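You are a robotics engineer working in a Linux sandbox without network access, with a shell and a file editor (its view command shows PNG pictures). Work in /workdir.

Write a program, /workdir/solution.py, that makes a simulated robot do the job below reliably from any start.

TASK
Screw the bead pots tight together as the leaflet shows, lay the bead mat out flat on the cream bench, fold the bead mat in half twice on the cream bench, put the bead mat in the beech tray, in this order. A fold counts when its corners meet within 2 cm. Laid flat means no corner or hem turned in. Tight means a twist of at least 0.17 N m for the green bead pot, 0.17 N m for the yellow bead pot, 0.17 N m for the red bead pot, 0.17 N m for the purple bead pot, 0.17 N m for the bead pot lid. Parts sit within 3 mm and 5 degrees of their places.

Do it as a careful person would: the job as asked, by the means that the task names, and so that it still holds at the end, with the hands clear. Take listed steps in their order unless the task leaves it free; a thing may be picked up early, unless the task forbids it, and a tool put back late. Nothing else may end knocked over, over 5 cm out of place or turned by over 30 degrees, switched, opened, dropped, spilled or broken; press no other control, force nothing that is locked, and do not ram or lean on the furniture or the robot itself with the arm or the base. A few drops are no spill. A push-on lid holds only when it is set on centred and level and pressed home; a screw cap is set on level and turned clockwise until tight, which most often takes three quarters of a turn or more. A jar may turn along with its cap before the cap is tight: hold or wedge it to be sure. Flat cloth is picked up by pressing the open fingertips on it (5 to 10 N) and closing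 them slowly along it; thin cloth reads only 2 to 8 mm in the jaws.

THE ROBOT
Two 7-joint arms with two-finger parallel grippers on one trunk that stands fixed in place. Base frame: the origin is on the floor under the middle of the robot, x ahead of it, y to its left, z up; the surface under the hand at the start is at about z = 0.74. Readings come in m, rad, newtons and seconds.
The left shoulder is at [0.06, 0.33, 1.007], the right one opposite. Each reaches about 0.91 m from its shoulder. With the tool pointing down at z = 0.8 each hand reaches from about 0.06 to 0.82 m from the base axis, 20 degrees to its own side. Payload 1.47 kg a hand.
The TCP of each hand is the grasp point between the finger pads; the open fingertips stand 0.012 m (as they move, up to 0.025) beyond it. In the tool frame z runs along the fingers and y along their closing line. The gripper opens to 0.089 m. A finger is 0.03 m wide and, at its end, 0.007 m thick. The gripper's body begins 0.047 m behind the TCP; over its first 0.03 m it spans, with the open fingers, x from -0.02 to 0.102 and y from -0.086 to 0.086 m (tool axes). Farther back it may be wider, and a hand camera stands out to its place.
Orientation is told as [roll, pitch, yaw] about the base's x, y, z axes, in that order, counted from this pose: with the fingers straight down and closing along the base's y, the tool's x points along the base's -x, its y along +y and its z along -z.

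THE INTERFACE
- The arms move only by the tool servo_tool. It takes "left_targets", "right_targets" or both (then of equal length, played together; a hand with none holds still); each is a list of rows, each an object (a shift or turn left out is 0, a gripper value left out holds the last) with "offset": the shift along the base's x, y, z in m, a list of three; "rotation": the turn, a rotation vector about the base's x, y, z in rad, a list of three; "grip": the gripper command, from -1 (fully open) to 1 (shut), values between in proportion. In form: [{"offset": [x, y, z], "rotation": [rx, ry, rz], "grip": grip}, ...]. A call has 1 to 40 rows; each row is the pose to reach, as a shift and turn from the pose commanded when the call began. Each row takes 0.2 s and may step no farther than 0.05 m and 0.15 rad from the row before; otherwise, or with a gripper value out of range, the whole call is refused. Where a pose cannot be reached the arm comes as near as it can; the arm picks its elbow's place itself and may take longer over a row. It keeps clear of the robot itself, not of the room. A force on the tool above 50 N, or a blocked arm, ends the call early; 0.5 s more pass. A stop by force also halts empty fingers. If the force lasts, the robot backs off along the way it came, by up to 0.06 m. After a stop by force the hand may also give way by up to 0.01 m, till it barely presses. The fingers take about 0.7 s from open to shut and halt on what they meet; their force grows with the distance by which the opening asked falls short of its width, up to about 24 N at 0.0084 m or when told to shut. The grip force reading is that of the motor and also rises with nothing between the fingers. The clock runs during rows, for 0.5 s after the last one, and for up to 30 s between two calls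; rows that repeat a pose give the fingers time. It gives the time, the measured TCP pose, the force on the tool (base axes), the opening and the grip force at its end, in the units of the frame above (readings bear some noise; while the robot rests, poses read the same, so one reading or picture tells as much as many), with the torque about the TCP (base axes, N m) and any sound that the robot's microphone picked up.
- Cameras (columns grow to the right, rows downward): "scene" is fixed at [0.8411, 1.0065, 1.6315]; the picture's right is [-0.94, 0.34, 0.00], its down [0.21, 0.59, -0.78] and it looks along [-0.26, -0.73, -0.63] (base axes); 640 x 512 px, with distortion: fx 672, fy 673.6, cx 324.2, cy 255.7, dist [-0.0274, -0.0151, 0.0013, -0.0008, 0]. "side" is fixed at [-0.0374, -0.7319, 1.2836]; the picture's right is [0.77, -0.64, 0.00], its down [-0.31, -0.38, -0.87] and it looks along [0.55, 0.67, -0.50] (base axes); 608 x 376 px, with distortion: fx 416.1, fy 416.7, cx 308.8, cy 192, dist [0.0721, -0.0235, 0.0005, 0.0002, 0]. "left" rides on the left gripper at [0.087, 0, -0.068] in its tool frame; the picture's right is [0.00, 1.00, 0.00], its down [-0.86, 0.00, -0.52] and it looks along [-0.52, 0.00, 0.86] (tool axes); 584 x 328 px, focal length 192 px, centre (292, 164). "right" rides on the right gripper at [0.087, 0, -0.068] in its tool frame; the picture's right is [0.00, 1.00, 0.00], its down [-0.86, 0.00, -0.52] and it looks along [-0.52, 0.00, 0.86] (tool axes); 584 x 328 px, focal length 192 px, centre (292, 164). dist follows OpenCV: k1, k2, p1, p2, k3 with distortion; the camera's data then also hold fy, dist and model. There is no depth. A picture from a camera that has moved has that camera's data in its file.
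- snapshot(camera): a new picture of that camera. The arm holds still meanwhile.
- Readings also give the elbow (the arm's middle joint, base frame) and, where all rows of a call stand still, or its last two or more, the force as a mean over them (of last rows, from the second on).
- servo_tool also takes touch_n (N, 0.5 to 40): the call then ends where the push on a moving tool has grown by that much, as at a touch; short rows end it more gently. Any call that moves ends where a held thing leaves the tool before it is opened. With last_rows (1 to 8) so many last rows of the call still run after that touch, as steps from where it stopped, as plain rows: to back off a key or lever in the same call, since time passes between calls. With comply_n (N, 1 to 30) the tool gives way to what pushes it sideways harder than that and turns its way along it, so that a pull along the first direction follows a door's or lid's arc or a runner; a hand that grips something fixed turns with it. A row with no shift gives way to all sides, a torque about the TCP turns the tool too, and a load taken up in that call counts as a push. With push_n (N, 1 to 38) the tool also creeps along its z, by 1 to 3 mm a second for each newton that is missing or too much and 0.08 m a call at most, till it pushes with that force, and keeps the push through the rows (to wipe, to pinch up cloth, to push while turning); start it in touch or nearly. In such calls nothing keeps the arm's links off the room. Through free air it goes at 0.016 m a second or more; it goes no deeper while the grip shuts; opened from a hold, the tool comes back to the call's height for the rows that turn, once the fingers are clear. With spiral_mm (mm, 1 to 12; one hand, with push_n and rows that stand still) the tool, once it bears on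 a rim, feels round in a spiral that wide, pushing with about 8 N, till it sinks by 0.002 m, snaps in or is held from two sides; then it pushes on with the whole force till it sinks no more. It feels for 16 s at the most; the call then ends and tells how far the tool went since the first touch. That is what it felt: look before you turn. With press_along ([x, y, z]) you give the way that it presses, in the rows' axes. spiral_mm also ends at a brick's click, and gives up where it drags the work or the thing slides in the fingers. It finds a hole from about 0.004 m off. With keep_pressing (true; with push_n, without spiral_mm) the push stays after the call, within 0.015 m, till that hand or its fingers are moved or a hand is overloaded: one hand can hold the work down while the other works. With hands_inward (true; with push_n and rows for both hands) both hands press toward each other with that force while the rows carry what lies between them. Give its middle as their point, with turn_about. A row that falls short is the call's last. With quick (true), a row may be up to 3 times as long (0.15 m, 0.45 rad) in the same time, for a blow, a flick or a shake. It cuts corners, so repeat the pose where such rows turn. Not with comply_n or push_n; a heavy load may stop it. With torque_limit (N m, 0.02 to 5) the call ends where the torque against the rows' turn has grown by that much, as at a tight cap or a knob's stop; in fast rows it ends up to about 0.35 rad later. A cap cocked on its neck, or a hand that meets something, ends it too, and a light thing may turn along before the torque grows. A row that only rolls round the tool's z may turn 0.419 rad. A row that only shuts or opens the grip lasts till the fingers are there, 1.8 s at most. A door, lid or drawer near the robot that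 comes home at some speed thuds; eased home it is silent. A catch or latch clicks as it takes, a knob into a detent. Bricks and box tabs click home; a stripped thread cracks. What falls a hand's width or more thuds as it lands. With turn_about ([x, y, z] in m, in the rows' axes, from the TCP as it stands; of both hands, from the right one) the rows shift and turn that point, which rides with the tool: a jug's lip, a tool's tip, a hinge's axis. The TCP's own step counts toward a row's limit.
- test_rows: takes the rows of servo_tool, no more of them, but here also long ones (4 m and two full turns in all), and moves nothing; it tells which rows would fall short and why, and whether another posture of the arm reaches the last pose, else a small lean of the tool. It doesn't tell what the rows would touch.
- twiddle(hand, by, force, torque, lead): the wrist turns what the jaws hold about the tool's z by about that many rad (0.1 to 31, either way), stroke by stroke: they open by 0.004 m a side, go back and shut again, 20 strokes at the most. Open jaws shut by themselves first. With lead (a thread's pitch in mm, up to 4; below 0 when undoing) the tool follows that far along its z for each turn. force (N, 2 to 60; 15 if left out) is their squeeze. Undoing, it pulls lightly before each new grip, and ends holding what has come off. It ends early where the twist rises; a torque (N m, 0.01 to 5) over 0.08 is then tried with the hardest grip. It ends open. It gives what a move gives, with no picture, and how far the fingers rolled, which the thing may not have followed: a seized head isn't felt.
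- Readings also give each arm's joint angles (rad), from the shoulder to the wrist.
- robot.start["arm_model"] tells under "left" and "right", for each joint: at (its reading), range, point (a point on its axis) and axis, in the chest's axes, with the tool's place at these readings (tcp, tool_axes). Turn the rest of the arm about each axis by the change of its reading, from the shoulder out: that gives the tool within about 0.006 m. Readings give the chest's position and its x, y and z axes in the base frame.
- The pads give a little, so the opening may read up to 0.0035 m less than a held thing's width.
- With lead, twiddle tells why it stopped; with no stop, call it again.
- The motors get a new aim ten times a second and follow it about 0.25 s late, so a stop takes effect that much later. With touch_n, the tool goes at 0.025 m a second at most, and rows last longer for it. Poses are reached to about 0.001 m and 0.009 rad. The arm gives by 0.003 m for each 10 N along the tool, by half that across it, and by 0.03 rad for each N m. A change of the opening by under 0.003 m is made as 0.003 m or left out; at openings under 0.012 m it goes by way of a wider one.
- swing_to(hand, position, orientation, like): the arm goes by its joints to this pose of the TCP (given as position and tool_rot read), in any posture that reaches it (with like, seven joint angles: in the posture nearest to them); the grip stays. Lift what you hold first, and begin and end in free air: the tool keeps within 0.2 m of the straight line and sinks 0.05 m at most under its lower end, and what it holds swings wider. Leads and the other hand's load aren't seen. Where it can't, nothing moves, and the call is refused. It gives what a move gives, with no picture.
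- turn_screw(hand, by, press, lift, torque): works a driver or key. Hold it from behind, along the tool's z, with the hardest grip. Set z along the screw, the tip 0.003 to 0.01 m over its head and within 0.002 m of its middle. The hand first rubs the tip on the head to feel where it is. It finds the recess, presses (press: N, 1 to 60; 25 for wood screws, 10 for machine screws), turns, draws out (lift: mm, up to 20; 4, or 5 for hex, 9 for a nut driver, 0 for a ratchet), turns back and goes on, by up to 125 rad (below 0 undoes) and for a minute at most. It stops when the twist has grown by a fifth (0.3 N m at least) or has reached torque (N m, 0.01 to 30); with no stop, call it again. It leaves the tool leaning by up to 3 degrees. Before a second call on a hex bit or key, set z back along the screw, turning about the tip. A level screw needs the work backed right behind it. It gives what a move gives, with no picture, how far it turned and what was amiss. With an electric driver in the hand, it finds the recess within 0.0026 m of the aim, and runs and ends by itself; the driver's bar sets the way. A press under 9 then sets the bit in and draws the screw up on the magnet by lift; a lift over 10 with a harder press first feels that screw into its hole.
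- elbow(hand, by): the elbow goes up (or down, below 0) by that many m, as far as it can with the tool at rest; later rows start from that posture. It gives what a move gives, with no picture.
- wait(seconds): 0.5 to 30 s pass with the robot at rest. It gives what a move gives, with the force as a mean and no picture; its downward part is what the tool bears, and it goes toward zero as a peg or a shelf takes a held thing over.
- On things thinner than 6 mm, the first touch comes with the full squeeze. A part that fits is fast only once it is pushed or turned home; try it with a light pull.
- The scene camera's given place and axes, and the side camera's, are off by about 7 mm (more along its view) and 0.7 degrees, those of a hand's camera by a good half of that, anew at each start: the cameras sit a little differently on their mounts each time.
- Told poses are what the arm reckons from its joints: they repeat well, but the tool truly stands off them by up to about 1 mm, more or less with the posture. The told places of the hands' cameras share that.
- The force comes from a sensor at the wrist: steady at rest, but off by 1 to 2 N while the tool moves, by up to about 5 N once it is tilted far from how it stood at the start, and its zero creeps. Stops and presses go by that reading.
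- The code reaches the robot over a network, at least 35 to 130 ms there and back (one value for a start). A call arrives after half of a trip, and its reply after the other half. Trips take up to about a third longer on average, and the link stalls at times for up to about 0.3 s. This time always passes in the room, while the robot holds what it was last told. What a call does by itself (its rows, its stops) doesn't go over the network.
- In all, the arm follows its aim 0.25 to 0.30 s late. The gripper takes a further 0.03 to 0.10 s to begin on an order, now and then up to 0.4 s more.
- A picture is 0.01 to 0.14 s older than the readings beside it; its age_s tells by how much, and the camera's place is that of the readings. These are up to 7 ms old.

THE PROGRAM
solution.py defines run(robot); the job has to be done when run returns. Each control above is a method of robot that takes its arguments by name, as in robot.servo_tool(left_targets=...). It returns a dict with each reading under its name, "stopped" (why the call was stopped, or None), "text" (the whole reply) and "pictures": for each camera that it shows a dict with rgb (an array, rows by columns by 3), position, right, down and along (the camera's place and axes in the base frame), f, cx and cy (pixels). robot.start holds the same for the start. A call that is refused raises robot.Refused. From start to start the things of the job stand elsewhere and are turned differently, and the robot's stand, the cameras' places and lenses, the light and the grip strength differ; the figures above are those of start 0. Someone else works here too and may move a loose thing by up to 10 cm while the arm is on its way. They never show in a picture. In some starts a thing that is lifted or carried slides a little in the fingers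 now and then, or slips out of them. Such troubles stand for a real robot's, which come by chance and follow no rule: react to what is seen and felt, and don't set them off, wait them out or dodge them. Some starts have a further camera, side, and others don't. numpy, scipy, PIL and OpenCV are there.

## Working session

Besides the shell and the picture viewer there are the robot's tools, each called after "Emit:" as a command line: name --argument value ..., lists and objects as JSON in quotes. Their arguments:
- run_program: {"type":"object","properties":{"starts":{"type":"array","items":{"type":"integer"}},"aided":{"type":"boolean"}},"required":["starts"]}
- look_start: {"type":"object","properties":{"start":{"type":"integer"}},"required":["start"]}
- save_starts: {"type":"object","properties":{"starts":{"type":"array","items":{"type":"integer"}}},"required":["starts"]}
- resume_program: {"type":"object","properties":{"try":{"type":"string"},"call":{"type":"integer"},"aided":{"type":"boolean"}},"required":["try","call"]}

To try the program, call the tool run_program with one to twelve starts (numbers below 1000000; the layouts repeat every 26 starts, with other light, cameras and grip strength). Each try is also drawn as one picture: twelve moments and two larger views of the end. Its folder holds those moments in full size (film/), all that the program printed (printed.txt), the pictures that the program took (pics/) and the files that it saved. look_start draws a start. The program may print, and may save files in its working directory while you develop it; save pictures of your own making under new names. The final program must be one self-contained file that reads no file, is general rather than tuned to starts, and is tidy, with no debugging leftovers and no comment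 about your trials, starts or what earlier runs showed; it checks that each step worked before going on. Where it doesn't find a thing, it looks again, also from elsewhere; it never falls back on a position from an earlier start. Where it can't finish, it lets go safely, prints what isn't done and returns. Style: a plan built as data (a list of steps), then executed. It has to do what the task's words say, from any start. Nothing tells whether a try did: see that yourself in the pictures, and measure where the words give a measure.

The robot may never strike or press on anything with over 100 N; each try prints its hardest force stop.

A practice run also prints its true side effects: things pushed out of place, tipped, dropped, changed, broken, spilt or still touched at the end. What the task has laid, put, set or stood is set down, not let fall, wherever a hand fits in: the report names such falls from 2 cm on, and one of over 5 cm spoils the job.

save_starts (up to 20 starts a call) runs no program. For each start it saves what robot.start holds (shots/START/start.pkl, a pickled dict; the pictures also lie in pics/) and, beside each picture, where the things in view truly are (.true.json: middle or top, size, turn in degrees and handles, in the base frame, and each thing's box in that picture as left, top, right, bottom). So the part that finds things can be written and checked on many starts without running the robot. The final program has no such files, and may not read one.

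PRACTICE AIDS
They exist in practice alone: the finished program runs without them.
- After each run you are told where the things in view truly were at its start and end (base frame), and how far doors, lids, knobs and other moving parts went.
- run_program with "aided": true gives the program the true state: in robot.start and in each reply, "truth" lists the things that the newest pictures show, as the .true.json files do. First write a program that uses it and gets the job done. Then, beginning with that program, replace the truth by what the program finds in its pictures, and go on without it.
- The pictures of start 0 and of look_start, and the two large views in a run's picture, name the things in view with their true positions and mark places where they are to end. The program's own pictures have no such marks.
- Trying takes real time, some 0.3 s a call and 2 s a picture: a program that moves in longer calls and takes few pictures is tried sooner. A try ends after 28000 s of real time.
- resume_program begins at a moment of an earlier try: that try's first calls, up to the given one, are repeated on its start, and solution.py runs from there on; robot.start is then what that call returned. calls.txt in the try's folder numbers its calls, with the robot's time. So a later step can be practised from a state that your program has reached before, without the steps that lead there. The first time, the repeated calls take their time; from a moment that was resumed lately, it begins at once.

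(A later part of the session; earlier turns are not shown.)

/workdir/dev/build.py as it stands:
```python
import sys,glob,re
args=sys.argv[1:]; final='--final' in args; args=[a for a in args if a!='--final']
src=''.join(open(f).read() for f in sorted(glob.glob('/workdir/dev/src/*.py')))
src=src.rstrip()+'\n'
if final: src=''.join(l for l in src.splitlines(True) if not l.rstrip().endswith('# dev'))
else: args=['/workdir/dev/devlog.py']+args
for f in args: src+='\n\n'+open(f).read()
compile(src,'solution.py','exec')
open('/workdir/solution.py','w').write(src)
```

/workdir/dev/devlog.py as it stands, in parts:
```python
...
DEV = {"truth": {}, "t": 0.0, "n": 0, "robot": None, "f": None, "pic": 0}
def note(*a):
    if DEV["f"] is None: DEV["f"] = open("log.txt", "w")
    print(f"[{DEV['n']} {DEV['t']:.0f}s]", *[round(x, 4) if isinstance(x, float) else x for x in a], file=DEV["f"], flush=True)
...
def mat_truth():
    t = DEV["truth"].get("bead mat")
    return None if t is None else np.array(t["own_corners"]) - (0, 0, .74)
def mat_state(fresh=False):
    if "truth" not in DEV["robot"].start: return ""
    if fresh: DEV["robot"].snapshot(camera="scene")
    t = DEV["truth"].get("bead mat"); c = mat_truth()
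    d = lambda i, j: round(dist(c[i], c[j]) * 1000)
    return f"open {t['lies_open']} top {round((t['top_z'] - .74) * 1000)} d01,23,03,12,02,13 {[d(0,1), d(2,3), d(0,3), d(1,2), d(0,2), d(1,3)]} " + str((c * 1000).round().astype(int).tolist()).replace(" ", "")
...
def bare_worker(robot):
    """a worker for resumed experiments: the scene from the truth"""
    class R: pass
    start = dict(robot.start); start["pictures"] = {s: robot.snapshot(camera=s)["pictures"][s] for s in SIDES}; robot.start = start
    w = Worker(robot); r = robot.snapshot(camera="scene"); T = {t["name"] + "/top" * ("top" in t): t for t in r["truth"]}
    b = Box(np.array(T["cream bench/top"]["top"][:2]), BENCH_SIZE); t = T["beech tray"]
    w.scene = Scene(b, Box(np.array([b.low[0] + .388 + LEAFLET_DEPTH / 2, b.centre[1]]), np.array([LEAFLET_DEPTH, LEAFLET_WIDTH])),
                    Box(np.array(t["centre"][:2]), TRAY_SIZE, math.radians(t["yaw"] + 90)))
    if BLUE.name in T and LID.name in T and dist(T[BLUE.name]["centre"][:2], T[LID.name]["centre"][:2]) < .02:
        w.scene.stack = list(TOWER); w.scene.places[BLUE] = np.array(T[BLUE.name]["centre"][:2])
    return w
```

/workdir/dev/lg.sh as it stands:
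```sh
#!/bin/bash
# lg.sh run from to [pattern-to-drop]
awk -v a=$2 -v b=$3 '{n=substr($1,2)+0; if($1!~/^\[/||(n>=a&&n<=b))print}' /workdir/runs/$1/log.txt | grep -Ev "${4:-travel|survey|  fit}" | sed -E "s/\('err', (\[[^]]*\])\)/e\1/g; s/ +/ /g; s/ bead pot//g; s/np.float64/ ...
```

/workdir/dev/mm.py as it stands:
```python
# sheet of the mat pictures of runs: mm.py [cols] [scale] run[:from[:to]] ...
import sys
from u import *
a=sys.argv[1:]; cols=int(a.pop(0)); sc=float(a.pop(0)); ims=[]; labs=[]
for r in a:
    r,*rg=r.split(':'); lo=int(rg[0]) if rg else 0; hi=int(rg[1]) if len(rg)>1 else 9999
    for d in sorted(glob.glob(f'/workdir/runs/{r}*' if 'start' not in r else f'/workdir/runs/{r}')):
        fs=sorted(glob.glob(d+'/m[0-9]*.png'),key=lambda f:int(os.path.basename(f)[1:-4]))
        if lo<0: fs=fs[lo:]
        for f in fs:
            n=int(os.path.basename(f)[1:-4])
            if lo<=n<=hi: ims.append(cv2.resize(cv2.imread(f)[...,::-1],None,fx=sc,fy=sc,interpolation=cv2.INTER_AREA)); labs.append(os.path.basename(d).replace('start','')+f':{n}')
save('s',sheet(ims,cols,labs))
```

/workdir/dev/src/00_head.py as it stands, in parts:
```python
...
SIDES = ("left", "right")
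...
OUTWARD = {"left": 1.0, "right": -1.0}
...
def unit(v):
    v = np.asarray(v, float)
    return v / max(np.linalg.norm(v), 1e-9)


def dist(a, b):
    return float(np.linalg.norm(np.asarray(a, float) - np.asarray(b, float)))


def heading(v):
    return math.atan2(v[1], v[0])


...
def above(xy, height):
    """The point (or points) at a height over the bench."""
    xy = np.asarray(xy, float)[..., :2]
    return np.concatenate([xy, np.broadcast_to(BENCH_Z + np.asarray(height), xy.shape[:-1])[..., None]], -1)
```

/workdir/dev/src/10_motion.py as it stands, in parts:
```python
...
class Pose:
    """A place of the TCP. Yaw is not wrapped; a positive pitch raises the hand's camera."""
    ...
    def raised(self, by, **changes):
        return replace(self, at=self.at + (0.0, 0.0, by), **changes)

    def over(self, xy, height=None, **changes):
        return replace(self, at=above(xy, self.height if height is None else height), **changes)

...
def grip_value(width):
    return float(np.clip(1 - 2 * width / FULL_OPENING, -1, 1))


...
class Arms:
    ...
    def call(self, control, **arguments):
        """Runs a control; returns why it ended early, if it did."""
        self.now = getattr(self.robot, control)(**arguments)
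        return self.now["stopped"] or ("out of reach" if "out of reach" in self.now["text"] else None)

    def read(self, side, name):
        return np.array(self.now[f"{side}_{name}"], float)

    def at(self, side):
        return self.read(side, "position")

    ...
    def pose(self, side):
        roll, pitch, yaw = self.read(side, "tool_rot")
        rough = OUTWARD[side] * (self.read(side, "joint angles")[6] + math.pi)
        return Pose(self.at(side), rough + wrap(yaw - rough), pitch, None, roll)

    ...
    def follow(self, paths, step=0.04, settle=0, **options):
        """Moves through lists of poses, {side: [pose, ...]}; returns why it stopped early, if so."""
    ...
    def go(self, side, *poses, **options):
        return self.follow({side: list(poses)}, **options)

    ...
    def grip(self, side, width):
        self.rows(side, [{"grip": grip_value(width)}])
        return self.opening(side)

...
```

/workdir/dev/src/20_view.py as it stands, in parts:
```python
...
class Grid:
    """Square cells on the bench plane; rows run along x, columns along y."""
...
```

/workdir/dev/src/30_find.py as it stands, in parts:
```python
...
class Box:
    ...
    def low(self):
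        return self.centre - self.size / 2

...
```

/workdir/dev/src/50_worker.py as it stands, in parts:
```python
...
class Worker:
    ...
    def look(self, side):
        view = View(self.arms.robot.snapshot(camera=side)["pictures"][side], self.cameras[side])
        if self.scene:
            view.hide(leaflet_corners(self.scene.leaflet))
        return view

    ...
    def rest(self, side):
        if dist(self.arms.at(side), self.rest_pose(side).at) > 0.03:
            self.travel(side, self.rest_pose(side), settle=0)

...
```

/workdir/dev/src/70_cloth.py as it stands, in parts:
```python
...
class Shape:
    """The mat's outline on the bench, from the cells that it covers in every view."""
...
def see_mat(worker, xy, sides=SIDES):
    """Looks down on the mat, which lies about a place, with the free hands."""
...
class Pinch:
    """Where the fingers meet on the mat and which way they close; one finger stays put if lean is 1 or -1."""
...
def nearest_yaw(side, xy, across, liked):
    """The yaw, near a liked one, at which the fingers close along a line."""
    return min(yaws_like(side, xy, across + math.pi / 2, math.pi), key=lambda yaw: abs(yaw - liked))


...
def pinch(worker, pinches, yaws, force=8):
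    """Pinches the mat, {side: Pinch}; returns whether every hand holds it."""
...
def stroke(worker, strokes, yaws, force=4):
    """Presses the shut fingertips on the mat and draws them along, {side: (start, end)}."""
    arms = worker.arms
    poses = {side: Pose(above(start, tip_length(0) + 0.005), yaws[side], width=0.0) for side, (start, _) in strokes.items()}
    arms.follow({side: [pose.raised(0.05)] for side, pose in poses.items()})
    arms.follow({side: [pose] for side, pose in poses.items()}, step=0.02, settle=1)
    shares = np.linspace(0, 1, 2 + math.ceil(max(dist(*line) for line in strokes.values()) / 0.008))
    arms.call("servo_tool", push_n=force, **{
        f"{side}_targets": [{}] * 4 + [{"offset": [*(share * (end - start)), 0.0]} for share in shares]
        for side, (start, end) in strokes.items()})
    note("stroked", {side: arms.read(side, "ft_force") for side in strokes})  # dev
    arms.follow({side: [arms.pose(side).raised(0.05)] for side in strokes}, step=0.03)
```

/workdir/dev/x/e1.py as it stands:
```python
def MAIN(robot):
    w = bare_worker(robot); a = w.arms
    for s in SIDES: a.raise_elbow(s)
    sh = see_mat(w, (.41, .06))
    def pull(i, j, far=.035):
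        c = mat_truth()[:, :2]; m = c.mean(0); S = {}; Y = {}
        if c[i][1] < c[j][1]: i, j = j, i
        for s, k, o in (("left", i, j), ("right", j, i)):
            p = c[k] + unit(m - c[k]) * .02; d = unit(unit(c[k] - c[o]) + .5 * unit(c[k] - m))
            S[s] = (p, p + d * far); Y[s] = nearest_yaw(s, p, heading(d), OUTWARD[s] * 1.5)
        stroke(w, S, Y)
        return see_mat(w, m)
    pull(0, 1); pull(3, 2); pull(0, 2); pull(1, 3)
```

Emit:
resume_program --try "runs/021_start22" --call 185 --aided true

```text
start 22: the program ran to its end; ended at 373 s after 5 calls; force stops 0; side effects: none; picture: runs/027_start22/film.png
truly, at the start (base frame, m): blue bead pot middle [0.556, -0.064, 0.756], turned 85.0 degrees; green bead pot middle [0.535, -0.203, 0.756], turned 103.0 degrees; yellow bead pot middle [0.604, 0.233, 0.756], turned -150.0 degrees; red bead pot middle [0.469, -0.09, 0.756], turned 167.0 degrees; purple bead pot middle [0.525, 0.021, 0.756], turned -99.0 degrees; bead pot lid middle [0.536, 0.145, 0.747], turned -20.0 degrees; bead mat middle [0.373, 0.22, 0.755], its own corners [[0.402, 0.361, 0.742], [0.403, 0.237, 0.742], [0.378, 0.174, 0.778], [0.469, 0.24, 0.741]], 31% lying open; cream bench top [0.537, -0.09, 0.74], turned -90.0 degrees; beech tray top [0.418, -0.386, 0.745], turned -90.0 degrees; bead pot leaflet middle [0.73, -0.076, 0.873], turned -90.0 degrees; beech tray middle [0.418, -0.386, 0.752], turned -90.0 degrees
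truly, at the end (base frame, m): blue bead pot middle [0.679, 0.44, 0.756], turned -87.0 degrees; green bead pot middle [0.679, 0.44, 0.782], turned 71.0 degrees; yellow bead pot middle [0.679, 0.44, 0.808], turned -54.0 degrees; red bead pot middle [0.679, 0.44, 0.834], turned -155.0 degrees; purple bead pot middle [0.749, 0.331, 0.756], turned -98.0 degrees; bead pot lid middle [0.739, 0.229, 0.747], turned -21.0 degrees; bead mat middle [0.408, 0.058, 0.743], its own corners [[0.281, 0.207, 0.741], [0.292, -0.118, 0.75], [0.535, -0.112, 0.741], [0.496, 0.236, 0.741]], 90% lying open; cream bench top [0.537, -0.09, 0.74], turned -90.0 degrees; beech tray top [0.418, -0.386, 0.745], turned -90.0 degrees; bead pot leaflet middle [0.73, -0.076, 0.873], turned -90.0 degrees
Traceback (most recent call last):
  File "solution.py", line 1512, in run
    try: MAIN(DEV["robot"])
         ~~~~^^^^^^^^^^^^^^
  File "solution.py", line 1551, in MAIN
    w = bare_worker(robot); a = w.arms
  File "solution.py", line 1542, in bare_worker
    b = Box(np.array(T["cream bench/top"]["top"][:2]), BENCH_SIZE); t = T["beech tray"]
                                                                        ~^^^^^^^^^^^^^^
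KeyError: 'beech tray'
```

```bash
cd /workdir/dev; ./lg.sh 027_start22 0 999; python3 mm.py 3 1 027
```

```text
[3 372s] Traceback (most recent call last):
 File "solution.py", line 1512, in run
 try: MAIN(DEV["robot"])
 ~~~~^^^^^^^^^^^^^^
 File "solution.py", line 1551, in MAIN
 w = bare_worker(robot); a = w.arms
 File "solution.py", line 1542, in bare_worker
 b = Box(np.array(T["cream bench/top"]["top"][:2]), BENCH_SIZE); t = T["beech tray"]
 ~^^^^^^^^^^^^^^
KeyError: 'beech tray'

[5 372s] END B[679,440,16]/0 26:202 26:125 26:101 top[0, 0]/0 cpu 0.41Traceback (most recent call last):
  File "/workdir/dev/mm.py", line 13, in <module>
    save('s',sheet(ims,cols,labs))
             ~~~~~^^^^^^^^^^^^^^^
  File "/workdir/dev/u.py", line 14, in sheet
    h=max(i.shape[0] for i in ims); w=max(i.shape[1] for i in ims)
ValueError: max() iterable argument is empty
```

View /workdir/view/s.png

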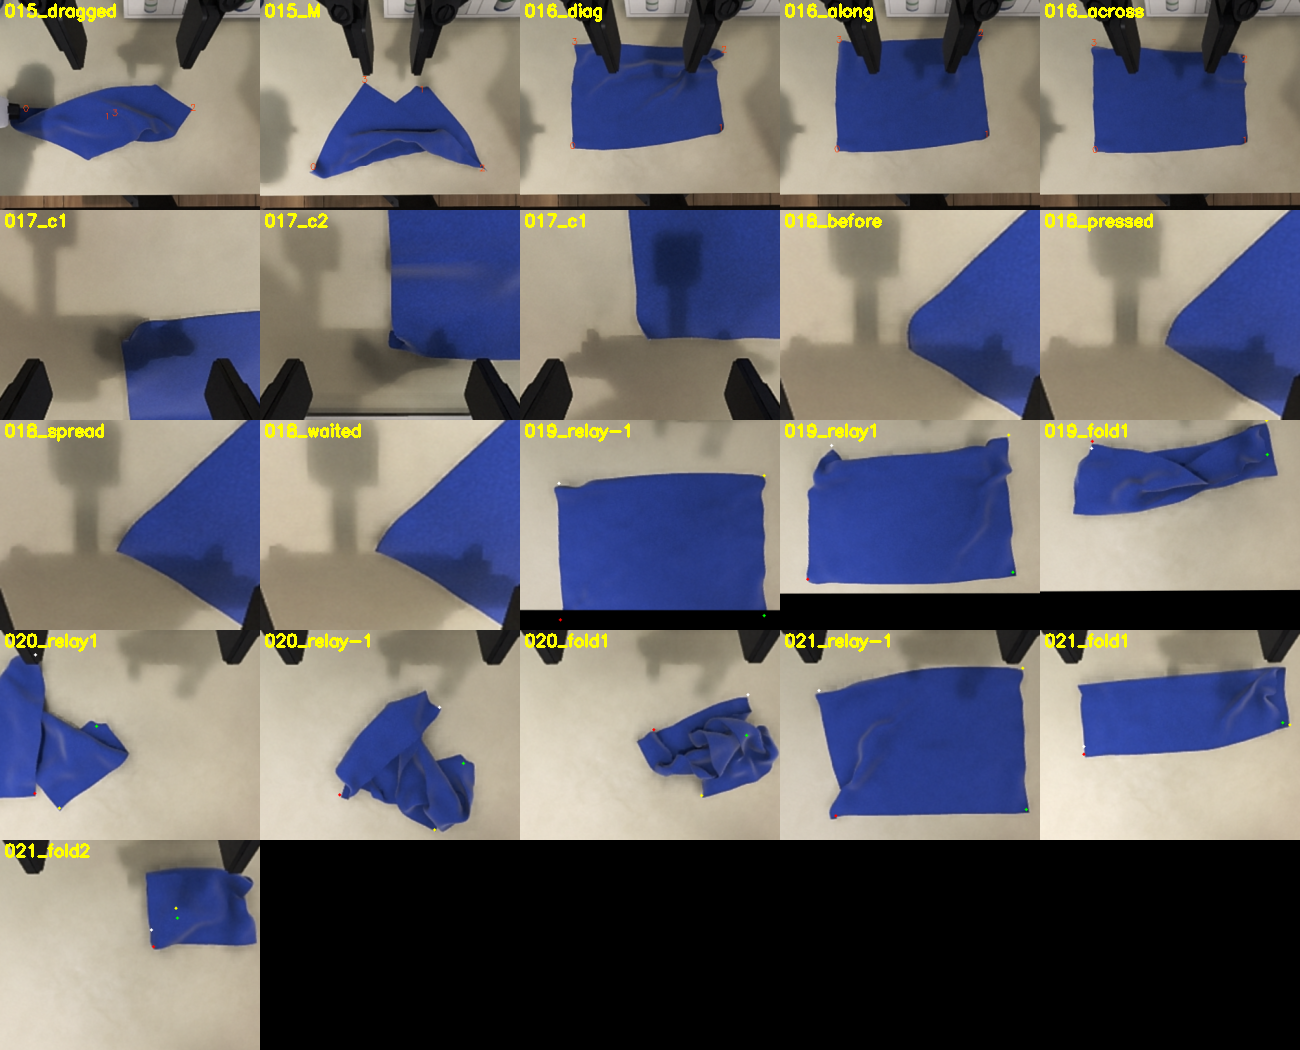

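```bash
cd /workdir/dev; python3 - <<'E'
s=open('devlog.py').read()
s=s.replace('''r = robot.snapshot(camera="scene"); T = {t["name"] + "/top" * ("top" in t): t for t in r["truth"]}''','''r = robot.snapshot(camera="scene"); T = {t["name"] + "/top" * ("top" in t): t for t in r["truth"]}
    T.update(DEV["truth"]); T.setdefault("beech tray", {"centre": [.418, -.386], "yaw": -90})''')
open('devlog.py','w').write(s)
E
python3 build.py x/e1.py
```

```text
(no output)
```

Emit:
resume_program --try "runs/021_start22" --call 185 --aided true

```text
start 22: the program ran to its end; ended at 435 s after 39 calls; force stops 0; side effects: none; picture: runs/028_start22/film.png
truly, at the start (base frame, m): blue bead pot middle [0.556, -0.064, 0.756], turned 85.0 degrees; green bead pot middle [0.535, -0.203, 0.756], turned 103.0 degrees; yellow bead pot middle [0.604, 0.233, 0.756], turned -150.0 degrees; red bead pot middle [0.469, -0.09, 0.756], turned 167.0 degrees; purple bead pot middle [0.525, 0.021, 0.756], turned -99.0 degrees; bead pot lid middle [0.536, 0.145, 0.747], turned -20.0 degrees; bead mat middle [0.373, 0.22, 0.755], its own corners [[0.402, 0.361, 0.742], [0.403, 0.237, 0.742], [0.378, 0.174, 0.778], [0.469, 0.24, 0.741]], 31% lying open; cream bench top [0.537, -0.09, 0.74], turned -90.0 degrees; beech tray top [0.418, -0.386, 0.745], turned -90.0 degrees; bead pot leaflet middle [0.73, -0.076, 0.873], turned -90.0 degrees; beech tray middle [0.418, -0.386, 0.752], turned -90.0 degrees
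truly, at the end (base frame, m): blue bead pot middle [0.679, 0.44, 0.756], turned -87.0 degrees; green bead pot middle [0.679, 0.44, 0.782], turned 71.0 degrees; yellow bead pot middle [0.679, 0.44, 0.808], turned -54.0 degrees; red bead pot middle [0.679, 0.44, 0.834], turned -155.0 degrees; purple bead pot middle [0.749, 0.331, 0.756], turned -98.0 degrees; bead pot lid middle [0.739, 0.229, 0.747], turned -21.0 degrees; bead mat middle [0.429, 0.013, 0.741], its own corners [[0.295, 0.176, 0.741], [0.311, -0.172, 0.75], [0.559, -0.15, 0.741], [0.547, 0.201, 0.741]], 96% lying open; cream bench top [0.537, -0.09, 0.74], turned -90.0 degrees; beech tray top [0.418, -0.386, 0.745], turned -90.0 degrees; bead pot leaflet middle [0.73, -0.076, 0.873], turned -90.0 degrees; beech tray middle [0.418, -0.386, 0.752], turned -90.0 degrees
```

```bash
cd /workdir/dev; ./lg.sh 028_start22 0 999; rm /workdir/view/s.png; python3 mm.py 3 .9 028
```

```text
[3 372s] elbow left [-0.0529 0.5218 1.2038] [ 0.852 -0.948 -0.916 2.522 -0.717 1.386 -2.78 ]
[4 374s] ! elbow None ['left hand out of reach, approached as far as the arm can: row 1']
[4 374s] elbow left [-0.0601 0.428 1.2609] [ 0.476 -0.677 -0.667 2.559 -0.438 1.185 -3.044]
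[7 376s] mat area 0.895 True open 0.9 top 23 d01,23,03,12,02,13 [325, 350, 217, 243, 408, 409] [[281,207,1],[292,-118,10],[535,-112,1],[496,236,1]]
[10 383s] stroked {'left': array([-0.2, 0.1, 0.5]), 'right': array([-0.1, 1.1, 5. ])}
[14 386s] mat area 0.924 True open 0.94 top 21 d01,23,03,12,02,13 [324, 354, 231, 247, 407, 422] [[276,199,1],[288,-125,10],[535,-115,1],[504,238,1]]
[18 397s] stroked {'left': array([0. , 0.2, 0.6]), 'right': array([-0.4, 0.7, 3.9])}
[23 404s] mat area 0.965 True open 0.98 top 10 d01,23,03,12,02,13 [347, 355, 252, 251, 433, 430] [[268,208,1],[292,-138,10],[543,-127,1],[519,227,1]]
[26 413s] stroked {'left': array([ 1.1, -1.3, 3. ]), 'right': array([-2.1, 2.6, 4.2])}
[30 419s] mat area 0.858 True open 0.88 top 25 d01,23,03,12,02,13 [310, 352, 249, 251, 437, 390] [[281,157,1],[323,-150,10],[573,-168,1],[529,181,1]]
[33 428s] stroked {'left': array([-1.3, -1.5, 4.3]), 'right': array([0.4, 1.8, 4.4])}
[37 434s] mat area 0.937 True open 0.96 top 10 d01,23,03,12,02,13 [348, 351, 253, 249, 419, 441] [[295,176,1],[311,-172,10],[559,-150,1],[547,201,1]]
[39 434s] END B[679,440,16]/0 26:202 26:125 26:101 top[0, 0]/0 cpu 2.1466
```

View /workdir/view/s.png

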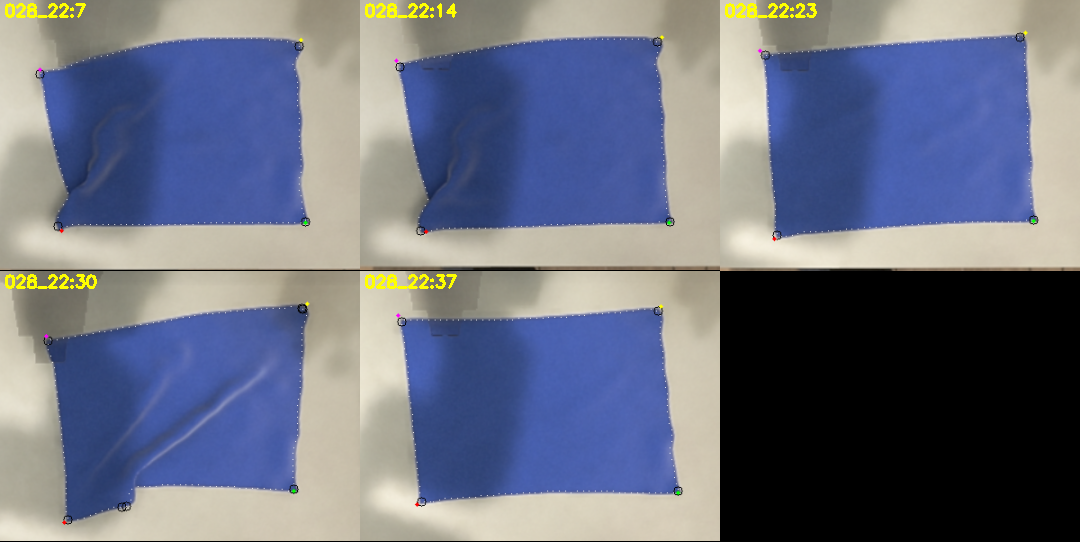

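```bash
cd /workdir/dev; sed -i 's/poses = {side: Pose(above(start, tip_length(0) + 0.005)/poses = {side: Pose(above(start, tip_length(0) + 0.002)/' src/70_cloth.py
cat > x/lib.py <<'E'
def side_shot(robot, name, at):
    p = robot.snapshot(camera="side" if "side" in DEV.setdefault("cams", ["side"]) else "scene")["pictures"]; p = list(p.values())[0]
    d = np.array(at) - p["position"]; u = p["cx"] + p["f"] * (d @ p["right"]) / (d @ p["along"]); v = p["cy"] + p["f"] * (d @ p["down"]) / (d @ p["along"])
    im = cv2.getRectSubPix(np.ascontiguousarray(p["rgb"]), (200, 150), (float(u), float(v)))
    cv2.imwrite(f"m{DEV['n']:03d}.png", cv2.resize(im, None, fx=2, fy=2, interpolation=cv2.INTER_CUBIC)[..., ::-1]); note(name, mat_state())
def drag_down(a, starts, yaws, n, length, run, low=.031):
    """starts {side: xy}; hang at starts, travel run along n"""
    H = length + .035
    a.follow({s: [Pose(above(p, H), yaws[s])] for s, p in starts.items()}, step=.03, settle=2)
    side_shot(a.robot, "hung", above(np.mean(list(starts.values()), 0), .1))
    a.follow({s: [Pose(above(p + n * (run - .04), low + .008), yaws[s]), Pose(above(p + n * run, low), yaws[s])] for s, p in starts.items()}, step=.025, settle=1)
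    note("laid", mat_state(True))
def wipe_off(a, sides, n, w=.03, go=.03):
    a.call("servo_tool", **{s + "_targets": [{"grip": grip_value(w * t), "offset": [*(n * w / 2 * t), 0]} for t in (.33, .66, 1, 1)] +
        [{"offset": [*(n * (w / 2 + go * t)), 0]} for t in (.33, .66, 1)] + [{"offset": [*(n * (w / 2 + go)), h]} for h in (.03, .06)] for s in sides})
E
cat > x/e2.py <<'E'
def MAIN(robot):
    w = bare_worker(robot); a = w.arms; x0 = w.scene.bench.low[0]
    c = mat_truth()[:, :2]; L, R = (c[0] + c[3]) / 2, (c[1] + c[2]) / 2; u = unit(L - R); acr = heading(u) - math.pi / 2
    G = {"left": Pinch(L - u * .02, acr), "right": Pinch(R + u * .02, acr)}
    Y = {s: nearest_yaw(s, G[s].xy, acr, OUTWARD[s] * 1.57) for s in SIDES}
    pinch(w, G, Y); span = dist(a.at("left"), a.at("right"))
    a.follow({s: [a.pose(s).raised(.14)] for s in SIDES}, step=.025)
    n = np.array([1., 0])
    drag_down(a, {s: np.array([x0 + .06, .03 + OUTWARD[s] * (span + .002) / 2]) for s in SIDES}, {s: OUTWARD[s] * math.pi / 2 for s in SIDES}, n, .125, .22)
    wipe_off(a, SIDES, n)
    sh = see_mat(w, (x0 + .22, .03))
    box = cv2.minAreaRect(sh.rim.astype(np.float32)); note(box)
    m = np.array(box[0]); ang = math.radians(box[2] + (90 if box[1][1] > box[1][0] else 0))
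    w.rest("left")
    y = nearest_yaw("right", m, ang, 0 - 1.)
    pinch(w, {"right": Pinch(m, ang, .06)}, {"right": y}, 9)
    a.go("right", a.pose("right").raised(.19), step=.025)
    n = np.array([0, -1.])
    drag_down(a, {"right": np.array([x0 + .2, .2])}, {"right": round(y / math.pi) * math.pi}, n, .175, .3, .033)
    wipe_off(a, ["right"], n)
    sh = see_mat(w, (x0 + .2, -.01))
E
python3 build.py x/lib.py x/e2.py
```

```text
(no output)
```

Emit:
resume_program --try "runs/028_start22" --call 23 --aided true

```text
start 22: the program ran to its end; ended at 89 s after 30 calls; force stops 4, the hardest at 61 N; side effects: none; picture: runs/029_start22/film.png
truly, at the start (base frame, m): blue bead pot middle [0.556, -0.064, 0.756], turned 85.0 degrees; green bead pot middle [0.535, -0.203, 0.756], turned 103.0 degrees; yellow bead pot middle [0.604, 0.233, 0.756], turned -150.0 degrees; red bead pot middle [0.469, -0.09, 0.756], turned 167.0 degrees; purple bead pot middle [0.525, 0.021, 0.756], turned -99.0 degrees; bead pot lid middle [0.536, 0.145, 0.747], turned -20.0 degrees; bead mat middle [0.373, 0.22, 0.755], its own corners [[0.402, 0.361, 0.742], [0.403, 0.237, 0.742], [0.378, 0.174, 0.778], [0.469, 0.24, 0.741]], 31% lying open; cream bench top [0.537, -0.09, 0.74], turned -90.0 degrees; beech tray top [0.418, -0.386, 0.745], turned -90.0 degrees; bead pot leaflet middle [0.73, -0.076, 0.873], turned -90.0 degrees; beech tray middle [0.418, -0.386, 0.752], turned -90.0 degrees
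truly, at the end (base frame, m): blue bead pot middle [0.586, -0.078, 0.756], turned -1.0 degrees; green bead pot middle [0.586, -0.078, 0.782], turned 158.0 degrees; yellow bead pot middle [0.448, 0.093, 0.755], turned -114.0 degrees; red bead pot middle [0.469, -0.09, 0.756], turned 167.0 degrees; purple bead pot middle [0.525, 0.018, 0.756], turned -101.0 degrees; bead pot lid middle [0.539, 0.151, 0.747], turned -18.0 degrees; bead mat middle [0.374, 0.22, 0.754], its own corners [[0.4, 0.363, 0.742], [0.404, 0.238, 0.744], [0.378, 0.174, 0.777], [0.474, 0.245, 0.741]], 32% lying open; cream bench top [0.537, -0.09, 0.74], turned -90.0 degrees; beech tray top [0.418, -0.386, 0.745], turned -90.0 degrees; bead pot leaflet middle [0.73, -0.076, 0.873], turned -90.0 degrees; beech tray middle [0.418, -0.386, 0.752], turned -90.0 degrees
```

```bash
cd /workdir/dev; ./lg.sh 029_start22 0 999; rm /workdir/view/s.png; python3 mm.py 4 .8 029; head -3 ../runs/028_start22/calls.txt
```

```text
[4 46s] ! servo_tool  the force on the tool passed its limit at 50 N (the readings are from after the stop) (hand on the other arm); the commanded pose is now the measured one ['right hand out of reach, approac
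[5 47s] ! servo_tool None ['right hand out of reach, approached as far as the arm can: row 4 (row 4: the arm would meet the other arm; short by 0.006 m and 0.0 rad)']
[6 58s] ! servo_tool  the force on the tool passed its limit at 51 N (the readings are from after the stop) (hand on the other arm); the commanded pose is now the measured one []
[6 58s] pinched {'left': (0.0497, 0.0328), 'right': (0.0216, 0.0552)}
[9 63s] hung open 0.32 top 45 d01,23,03,12,02,13 [125, 125, 139, 77, 193, 70] [[400,363,2],[404,238,4],[378,174,37],[474,245,1]]
[11 66s] laid open 0.32 top 45 d01,23,03,12,02,13 [125, 125, 139, 77, 193, 70] [[400,363,2],[404,238,4],[378,174,37],[474,245,1]]
[13 70s] ! servo_tool  the force on the tool passed its limit at 61 N (the readings are from after the stop) (hand on the other arm); the commanded pose is now the measured one []
[15 70s] mat area 0.302 True open 0.32 top 45 d01,23,03,12,02,13 [125, 125, 139, 77, 193, 70] [[400,363,2],[404,238,4],[378,174,37],[474,245,1]]
[15 70s] ((0.3735063672065735, 0.22562211751937866), (0.1738615334033966, 0.22499004006385803), 31.723594665527344)
[16 72s] ! servo_tool  the force on the tool passed its limit at 58 N (the readings are from after the stop) (hand on the other arm); the commanded pose is now the measured one []
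[16 72s] ~ heard: thud
[17 73s] ! servo_tool None ['right hand out of reach, approached as far as the arm can: row 3 (row 3: the arm would meet the other arm; short by 0.024 m and 0.122 rad)']
[18 74s] ! servo_tool None ['right hand out of reach, approached as far as the arm can: row 1 (row 1: the arm would meet the other arm; short by 0.019 m and 0.087 rad)']
[19 78s] pinched {'right': (0.0, 0.1531)}
[20 80s] ! servo_tool None ['right hand out of reach, approached as far as the arm can: row 2 (row 2: the arm would meet the other arm; short by 0.012 m and 0.0 rad)']
[21 81s] ! servo_tool None ['right hand out of reach, approached as far as the arm can: row 1 (row 1: the arm would meet the other arm; short by 0.028 m and 0.105 rad)']
[22 81s] hung open 0.32 top 45 d01,23,03,12,02,13 [125, 125, 139, 77, 193, 70] [[400,363,2],[404,238,4],[378,174,37],[474,245,1]]
[24 84s] laid open 0.32 top 45 d01,23,03,12,02,13 [125, 125, 139, 77, 193, 70] [[400,363,2],[404,238,4],[378,174,37],[474,245,1]]
[28 89s] mat area 0.283 True open 0.32 top 45 d01,23,03,12,02,13 [125, 125, 139, 77, 193, 70] [[400,363,2],[404,238,4],[378,174,37],[474,245,1]]
[30 89s] END B[586,-78,16]/0 26:201 top[0, 0]/0 cpu 1.1041
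1 2.4 s servo_tool
2 4.9 s servo_tool
3 6.3 s servo_tool
```

Emit:
resume_program --try "runs/028_start22" --call 208 --aided true

```text
start 22: the program ran to its end; ended at 461 s after 30 calls; force stops 0; side effects: none; picture: runs/030_start22/film.png
truly, at the start (base frame, m): blue bead pot middle [0.556, -0.064, 0.756], turned 85.0 degrees; green bead pot middle [0.535, -0.203, 0.756], turned 103.0 degrees; yellow bead pot middle [0.604, 0.233, 0.756], turned -150.0 degrees; red bead pot middle [0.469, -0.09, 0.756], turned 167.0 degrees; purple bead pot middle [0.525, 0.021, 0.756], turned -99.0 degrees; bead pot lid middle [0.536, 0.145, 0.747], turned -20.0 degrees; bead mat middle [0.373, 0.22, 0.755], its own corners [[0.402, 0.361, 0.742], [0.403, 0.237, 0.742], [0.378, 0.174, 0.778], [0.469, 0.24, 0.741]], 31% lying open; cream bench top [0.537, -0.09, 0.74], turned -90.0 degrees; beech tray top [0.418, -0.386, 0.745], turned -90.0 degrees; bead pot leaflet middle [0.73, -0.076, 0.873], turned -90.0 degrees; beech tray middle [0.418, -0.386, 0.752], turned -90.0 degrees
truly, at the end (base frame, m): blue bead pot middle [0.679, 0.44, 0.756], turned -87.0 degrees; green bead pot middle [0.679, 0.44, 0.782], turned 71.0 degrees; yellow bead pot middle [0.679, 0.44, 0.808], turned -54.0 degrees; red bead pot middle [0.679, 0.44, 0.834], turned -155.0 degrees; purple bead pot middle [0.749, 0.331, 0.756], turned -98.0 degrees; bead pot lid middle [0.739, 0.229, 0.747], turned -21.0 degrees; bead mat middle [0.437, -0.065, 0.746], its own corners [[0.369, 0.023, 0.741], [0.4, -0.012, 0.741], [0.384, 0.013, 0.741], [0.381, 0.028, 0.747]], 26% lying open; cream bench top [0.537, -0.09, 0.74], turned -90.0 degrees; beech tray top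 [0.418, -0.386, 0.745], turned -90.0 degrees; bead pot leaflet middle [0.73, -0.076, 0.873], turned -90.0 degrees; beech tray middle [0.418, -0.386, 0.752], turned -90.0 degrees
```

```bash
cd /workdir/dev; ./lg.sh 030_start22 0 999; rm /workdir/view/s.png; python3 mm.py 4 .8 030
```

```text
[6 418s] pinched {'left': (0.0023, 0.0266), 'right': (0.0037, 0.0265)}
[9 422s] hung open 0.13 top 149 d01,23,03,12,02,13 [350, 355, 4, 15, 356, 349] [[302,207,30],[273,-142,26],[286,-149,30],[301,206,26]]
[11 425s] laid open 0.48 top 22 d01,23,03,12,02,13 [348, 357, 15, 13, 354, 351] [[410,203,1],[411,-145,12],[417,-151,2],[422,206,9]]
[15 431s] mat area 0.495 True open 0.5 top 16 d01,23,03,12,02,13 [349, 357, 9, 14, 355, 351] [[435,204,1],[435,-145,12],[441,-151,1],[443,206,4]]
[15 431s] ((0.49399998784065247, 0.02799999713897705), (0.35199999809265137, 0.12599998712539673), 90.0)
[19 446s] pinched {'right': (0.0064, 0.0277)}
[22 451s] hung open 0.07 top 210 d01,23,03,12,02,13 [28, 25, 20, 15, 18, 40] [[384,199,33],[398,175,35],[399,189,29],[395,213,24]]
[24 455s] laid open 0.26 top 36 d01,23,03,12,02,13 [48, 17, 14, 29, 19, 45] [[375,59,1],[405,22,1],[390,47,1],[387,63,7]]
[28 460s] mat area 0.265 True open 0.26 top 32 d01,23,03,12,02,13 [47, 16, 14, 30, 18, 45] [[369,23,1],[400,-12,1],[384,13,1],[381,28,7]]
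[30 460s] END B[679,440,16]/0 26:202 26:125 26:101 top[0, 0]/0 cpu 1.3337
```

View /workdir/view/s.png

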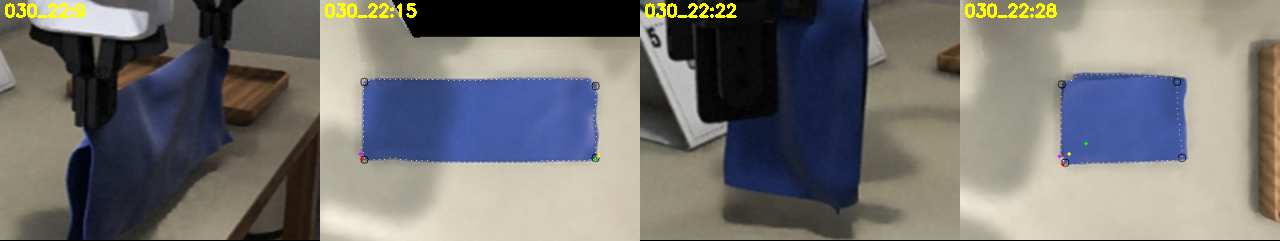

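```bash
cd /workdir/dev; cat > x/e3.py <<'E'
def MAIN(robot):
    w = bare_worker(robot); a = w.arms; x0 = w.scene.bench.low[0]
    sh = Shape([w.look(s) for s in SIDES], Grid((.2, -.3), (.62, .3), .002)); w.rest("left")
    n = np.array([0, -1.]); front = (sh.rim @ n).max(); m = sh.centre + n * (front - sh.centre @ n)
    note("spine", m)
    y = 0.
    pinch(w, {"right": Pinch(m - n * .012, heading(n), .05)}, {"right": y}, 8)
    note("held", mat_state(True))
    end = w.scene.tray.centre + n * .075
    p = a.pose("right")
    a.go("right", p.over(p.at[:2] + n * .04, .09), p.over(end - n * .1, .09), step=.02); side_shot(robot, "over", above(end - n * .15, .05))
    a.go("right", p.over(end - n * .02, .045), p.over(end, .037), step=.015, settle=1); side_shot(robot, "in", above(end - n * .1, .03))
    a.grip("right", .025); a.go("right", a.pose("right").raised(.08), step=.02)
    sh = see_mat(w, w.scene.tray.centre + (0, .13), ["right"])
E
python3 build.py x/lib.py x/e3.py
```

```text
(no output)
```

Emit:
resume_program --try "runs/030_start22" --call 236 --aided true

```text
start 22: the program ran to its end; ended at 482 s after 20 calls; force stops 0; side effects: none; picture: runs/031_start22/film.png
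truly, at the start (base frame, m): blue bead pot middle [0.556, -0.064, 0.756], turned 85.0 degrees; green bead pot middle [0.535, -0.203, 0.756], turned 103.0 degrees; yellow bead pot middle [0.604, 0.233, 0.756], turned -150.0 degrees; red bead pot middle [0.469, -0.09, 0.756], turned 167.0 degrees; purple bead pot middle [0.525, 0.021, 0.756], turned -99.0 degrees; bead pot lid middle [0.536, 0.145, 0.747], turned -20.0 degrees; bead mat middle [0.373, 0.22, 0.755], its own corners [[0.402, 0.361, 0.742], [0.403, 0.237, 0.742], [0.378, 0.174, 0.778], [0.469, 0.24, 0.741]], 31% lying open; cream bench top [0.537, -0.09, 0.74], turned -90.0 degrees; beech tray top [0.418, -0.386, 0.745], turned -90.0 degrees; bead pot leaflet middle [0.73, -0.076, 0.873], turned -90.0 degrees; beech tray middle [0.418, -0.386, 0.752], turned -90.0 degrees
truly, at the end (base frame, m): blue bead pot middle [0.679, 0.44, 0.756], turned -87.0 degrees; green bead pot middle [0.679, 0.44, 0.782], turned 71.0 degrees; yellow bead pot middle [0.679, 0.44, 0.808], turned -54.0 degrees; red bead pot middle [0.679, 0.44, 0.834], turned -155.0 degrees; purple bead pot middle [0.749, 0.331, 0.756], turned -98.0 degrees; bead pot lid middle [0.739, 0.229, 0.747], turned -21.0 degrees; bead mat middle [0.427, -0.399, 0.75], its own corners [[0.364, -0.312, 0.746], [0.373, -0.324, 0.746], [0.375, -0.318, 0.746], [0.373, -0.307, 0.751]], 26% lying open; cream bench top [0.537, -0.09, 0.74], turned -90.0 degrees; beech tray top [0.418, -0.386, 0.745], turned -90.0 degrees; beech tray middle [0.418, -0.386, 0.752], turned -90.0 degrees; bead pot leaflet middle [0.73, -0.076, 0.873], turned -90.0 degrees
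```

```bash
cd /workdir/dev; ./lg.sh 031_start22 0 999; rm /workdir/view/s.png; python3 mm.py 4 .8 031
```

```text
[6 464s] spine [ 0.4363 -0.156 ]
[9 471s] pinched {'right': (0.008, 0.0302)}
[10 471s] held open 0.25 top 36 d01,23,03,12,02,13 [45, 16, 14, 31, 16, 45] [[373,5,1],[403,-28,1],[387,-2,1],[384,12,7]]
[12 474s] over open 0.22 top 91 d01,23,03,12,02,13 [34, 13, 13, 24, 14, 37] [[360,-237,2],[380,-264,4],[373,-241,1],[370,-228,3]]
[14 477s] in open 0.24 top 46 d01,23,03,12,02,13 [15, 12, 12, 6, 13, 17] [[363,-313,6],[373,-324,6],[375,-318,6],[372,-307,10]]
[18 482s] mat area 0.276 True open 0.26 top 34 d01,23,03,12,02,13 [15, 12, 11, 6, 13, 18] [[364,-312,6],[373,-324,6],[375,-318,6],[373,-307,11]]
[20 482s] END B[679,440,16]/0 26:202 26:125 26:101 top[0, 0]/0 cpu 0.8143
```

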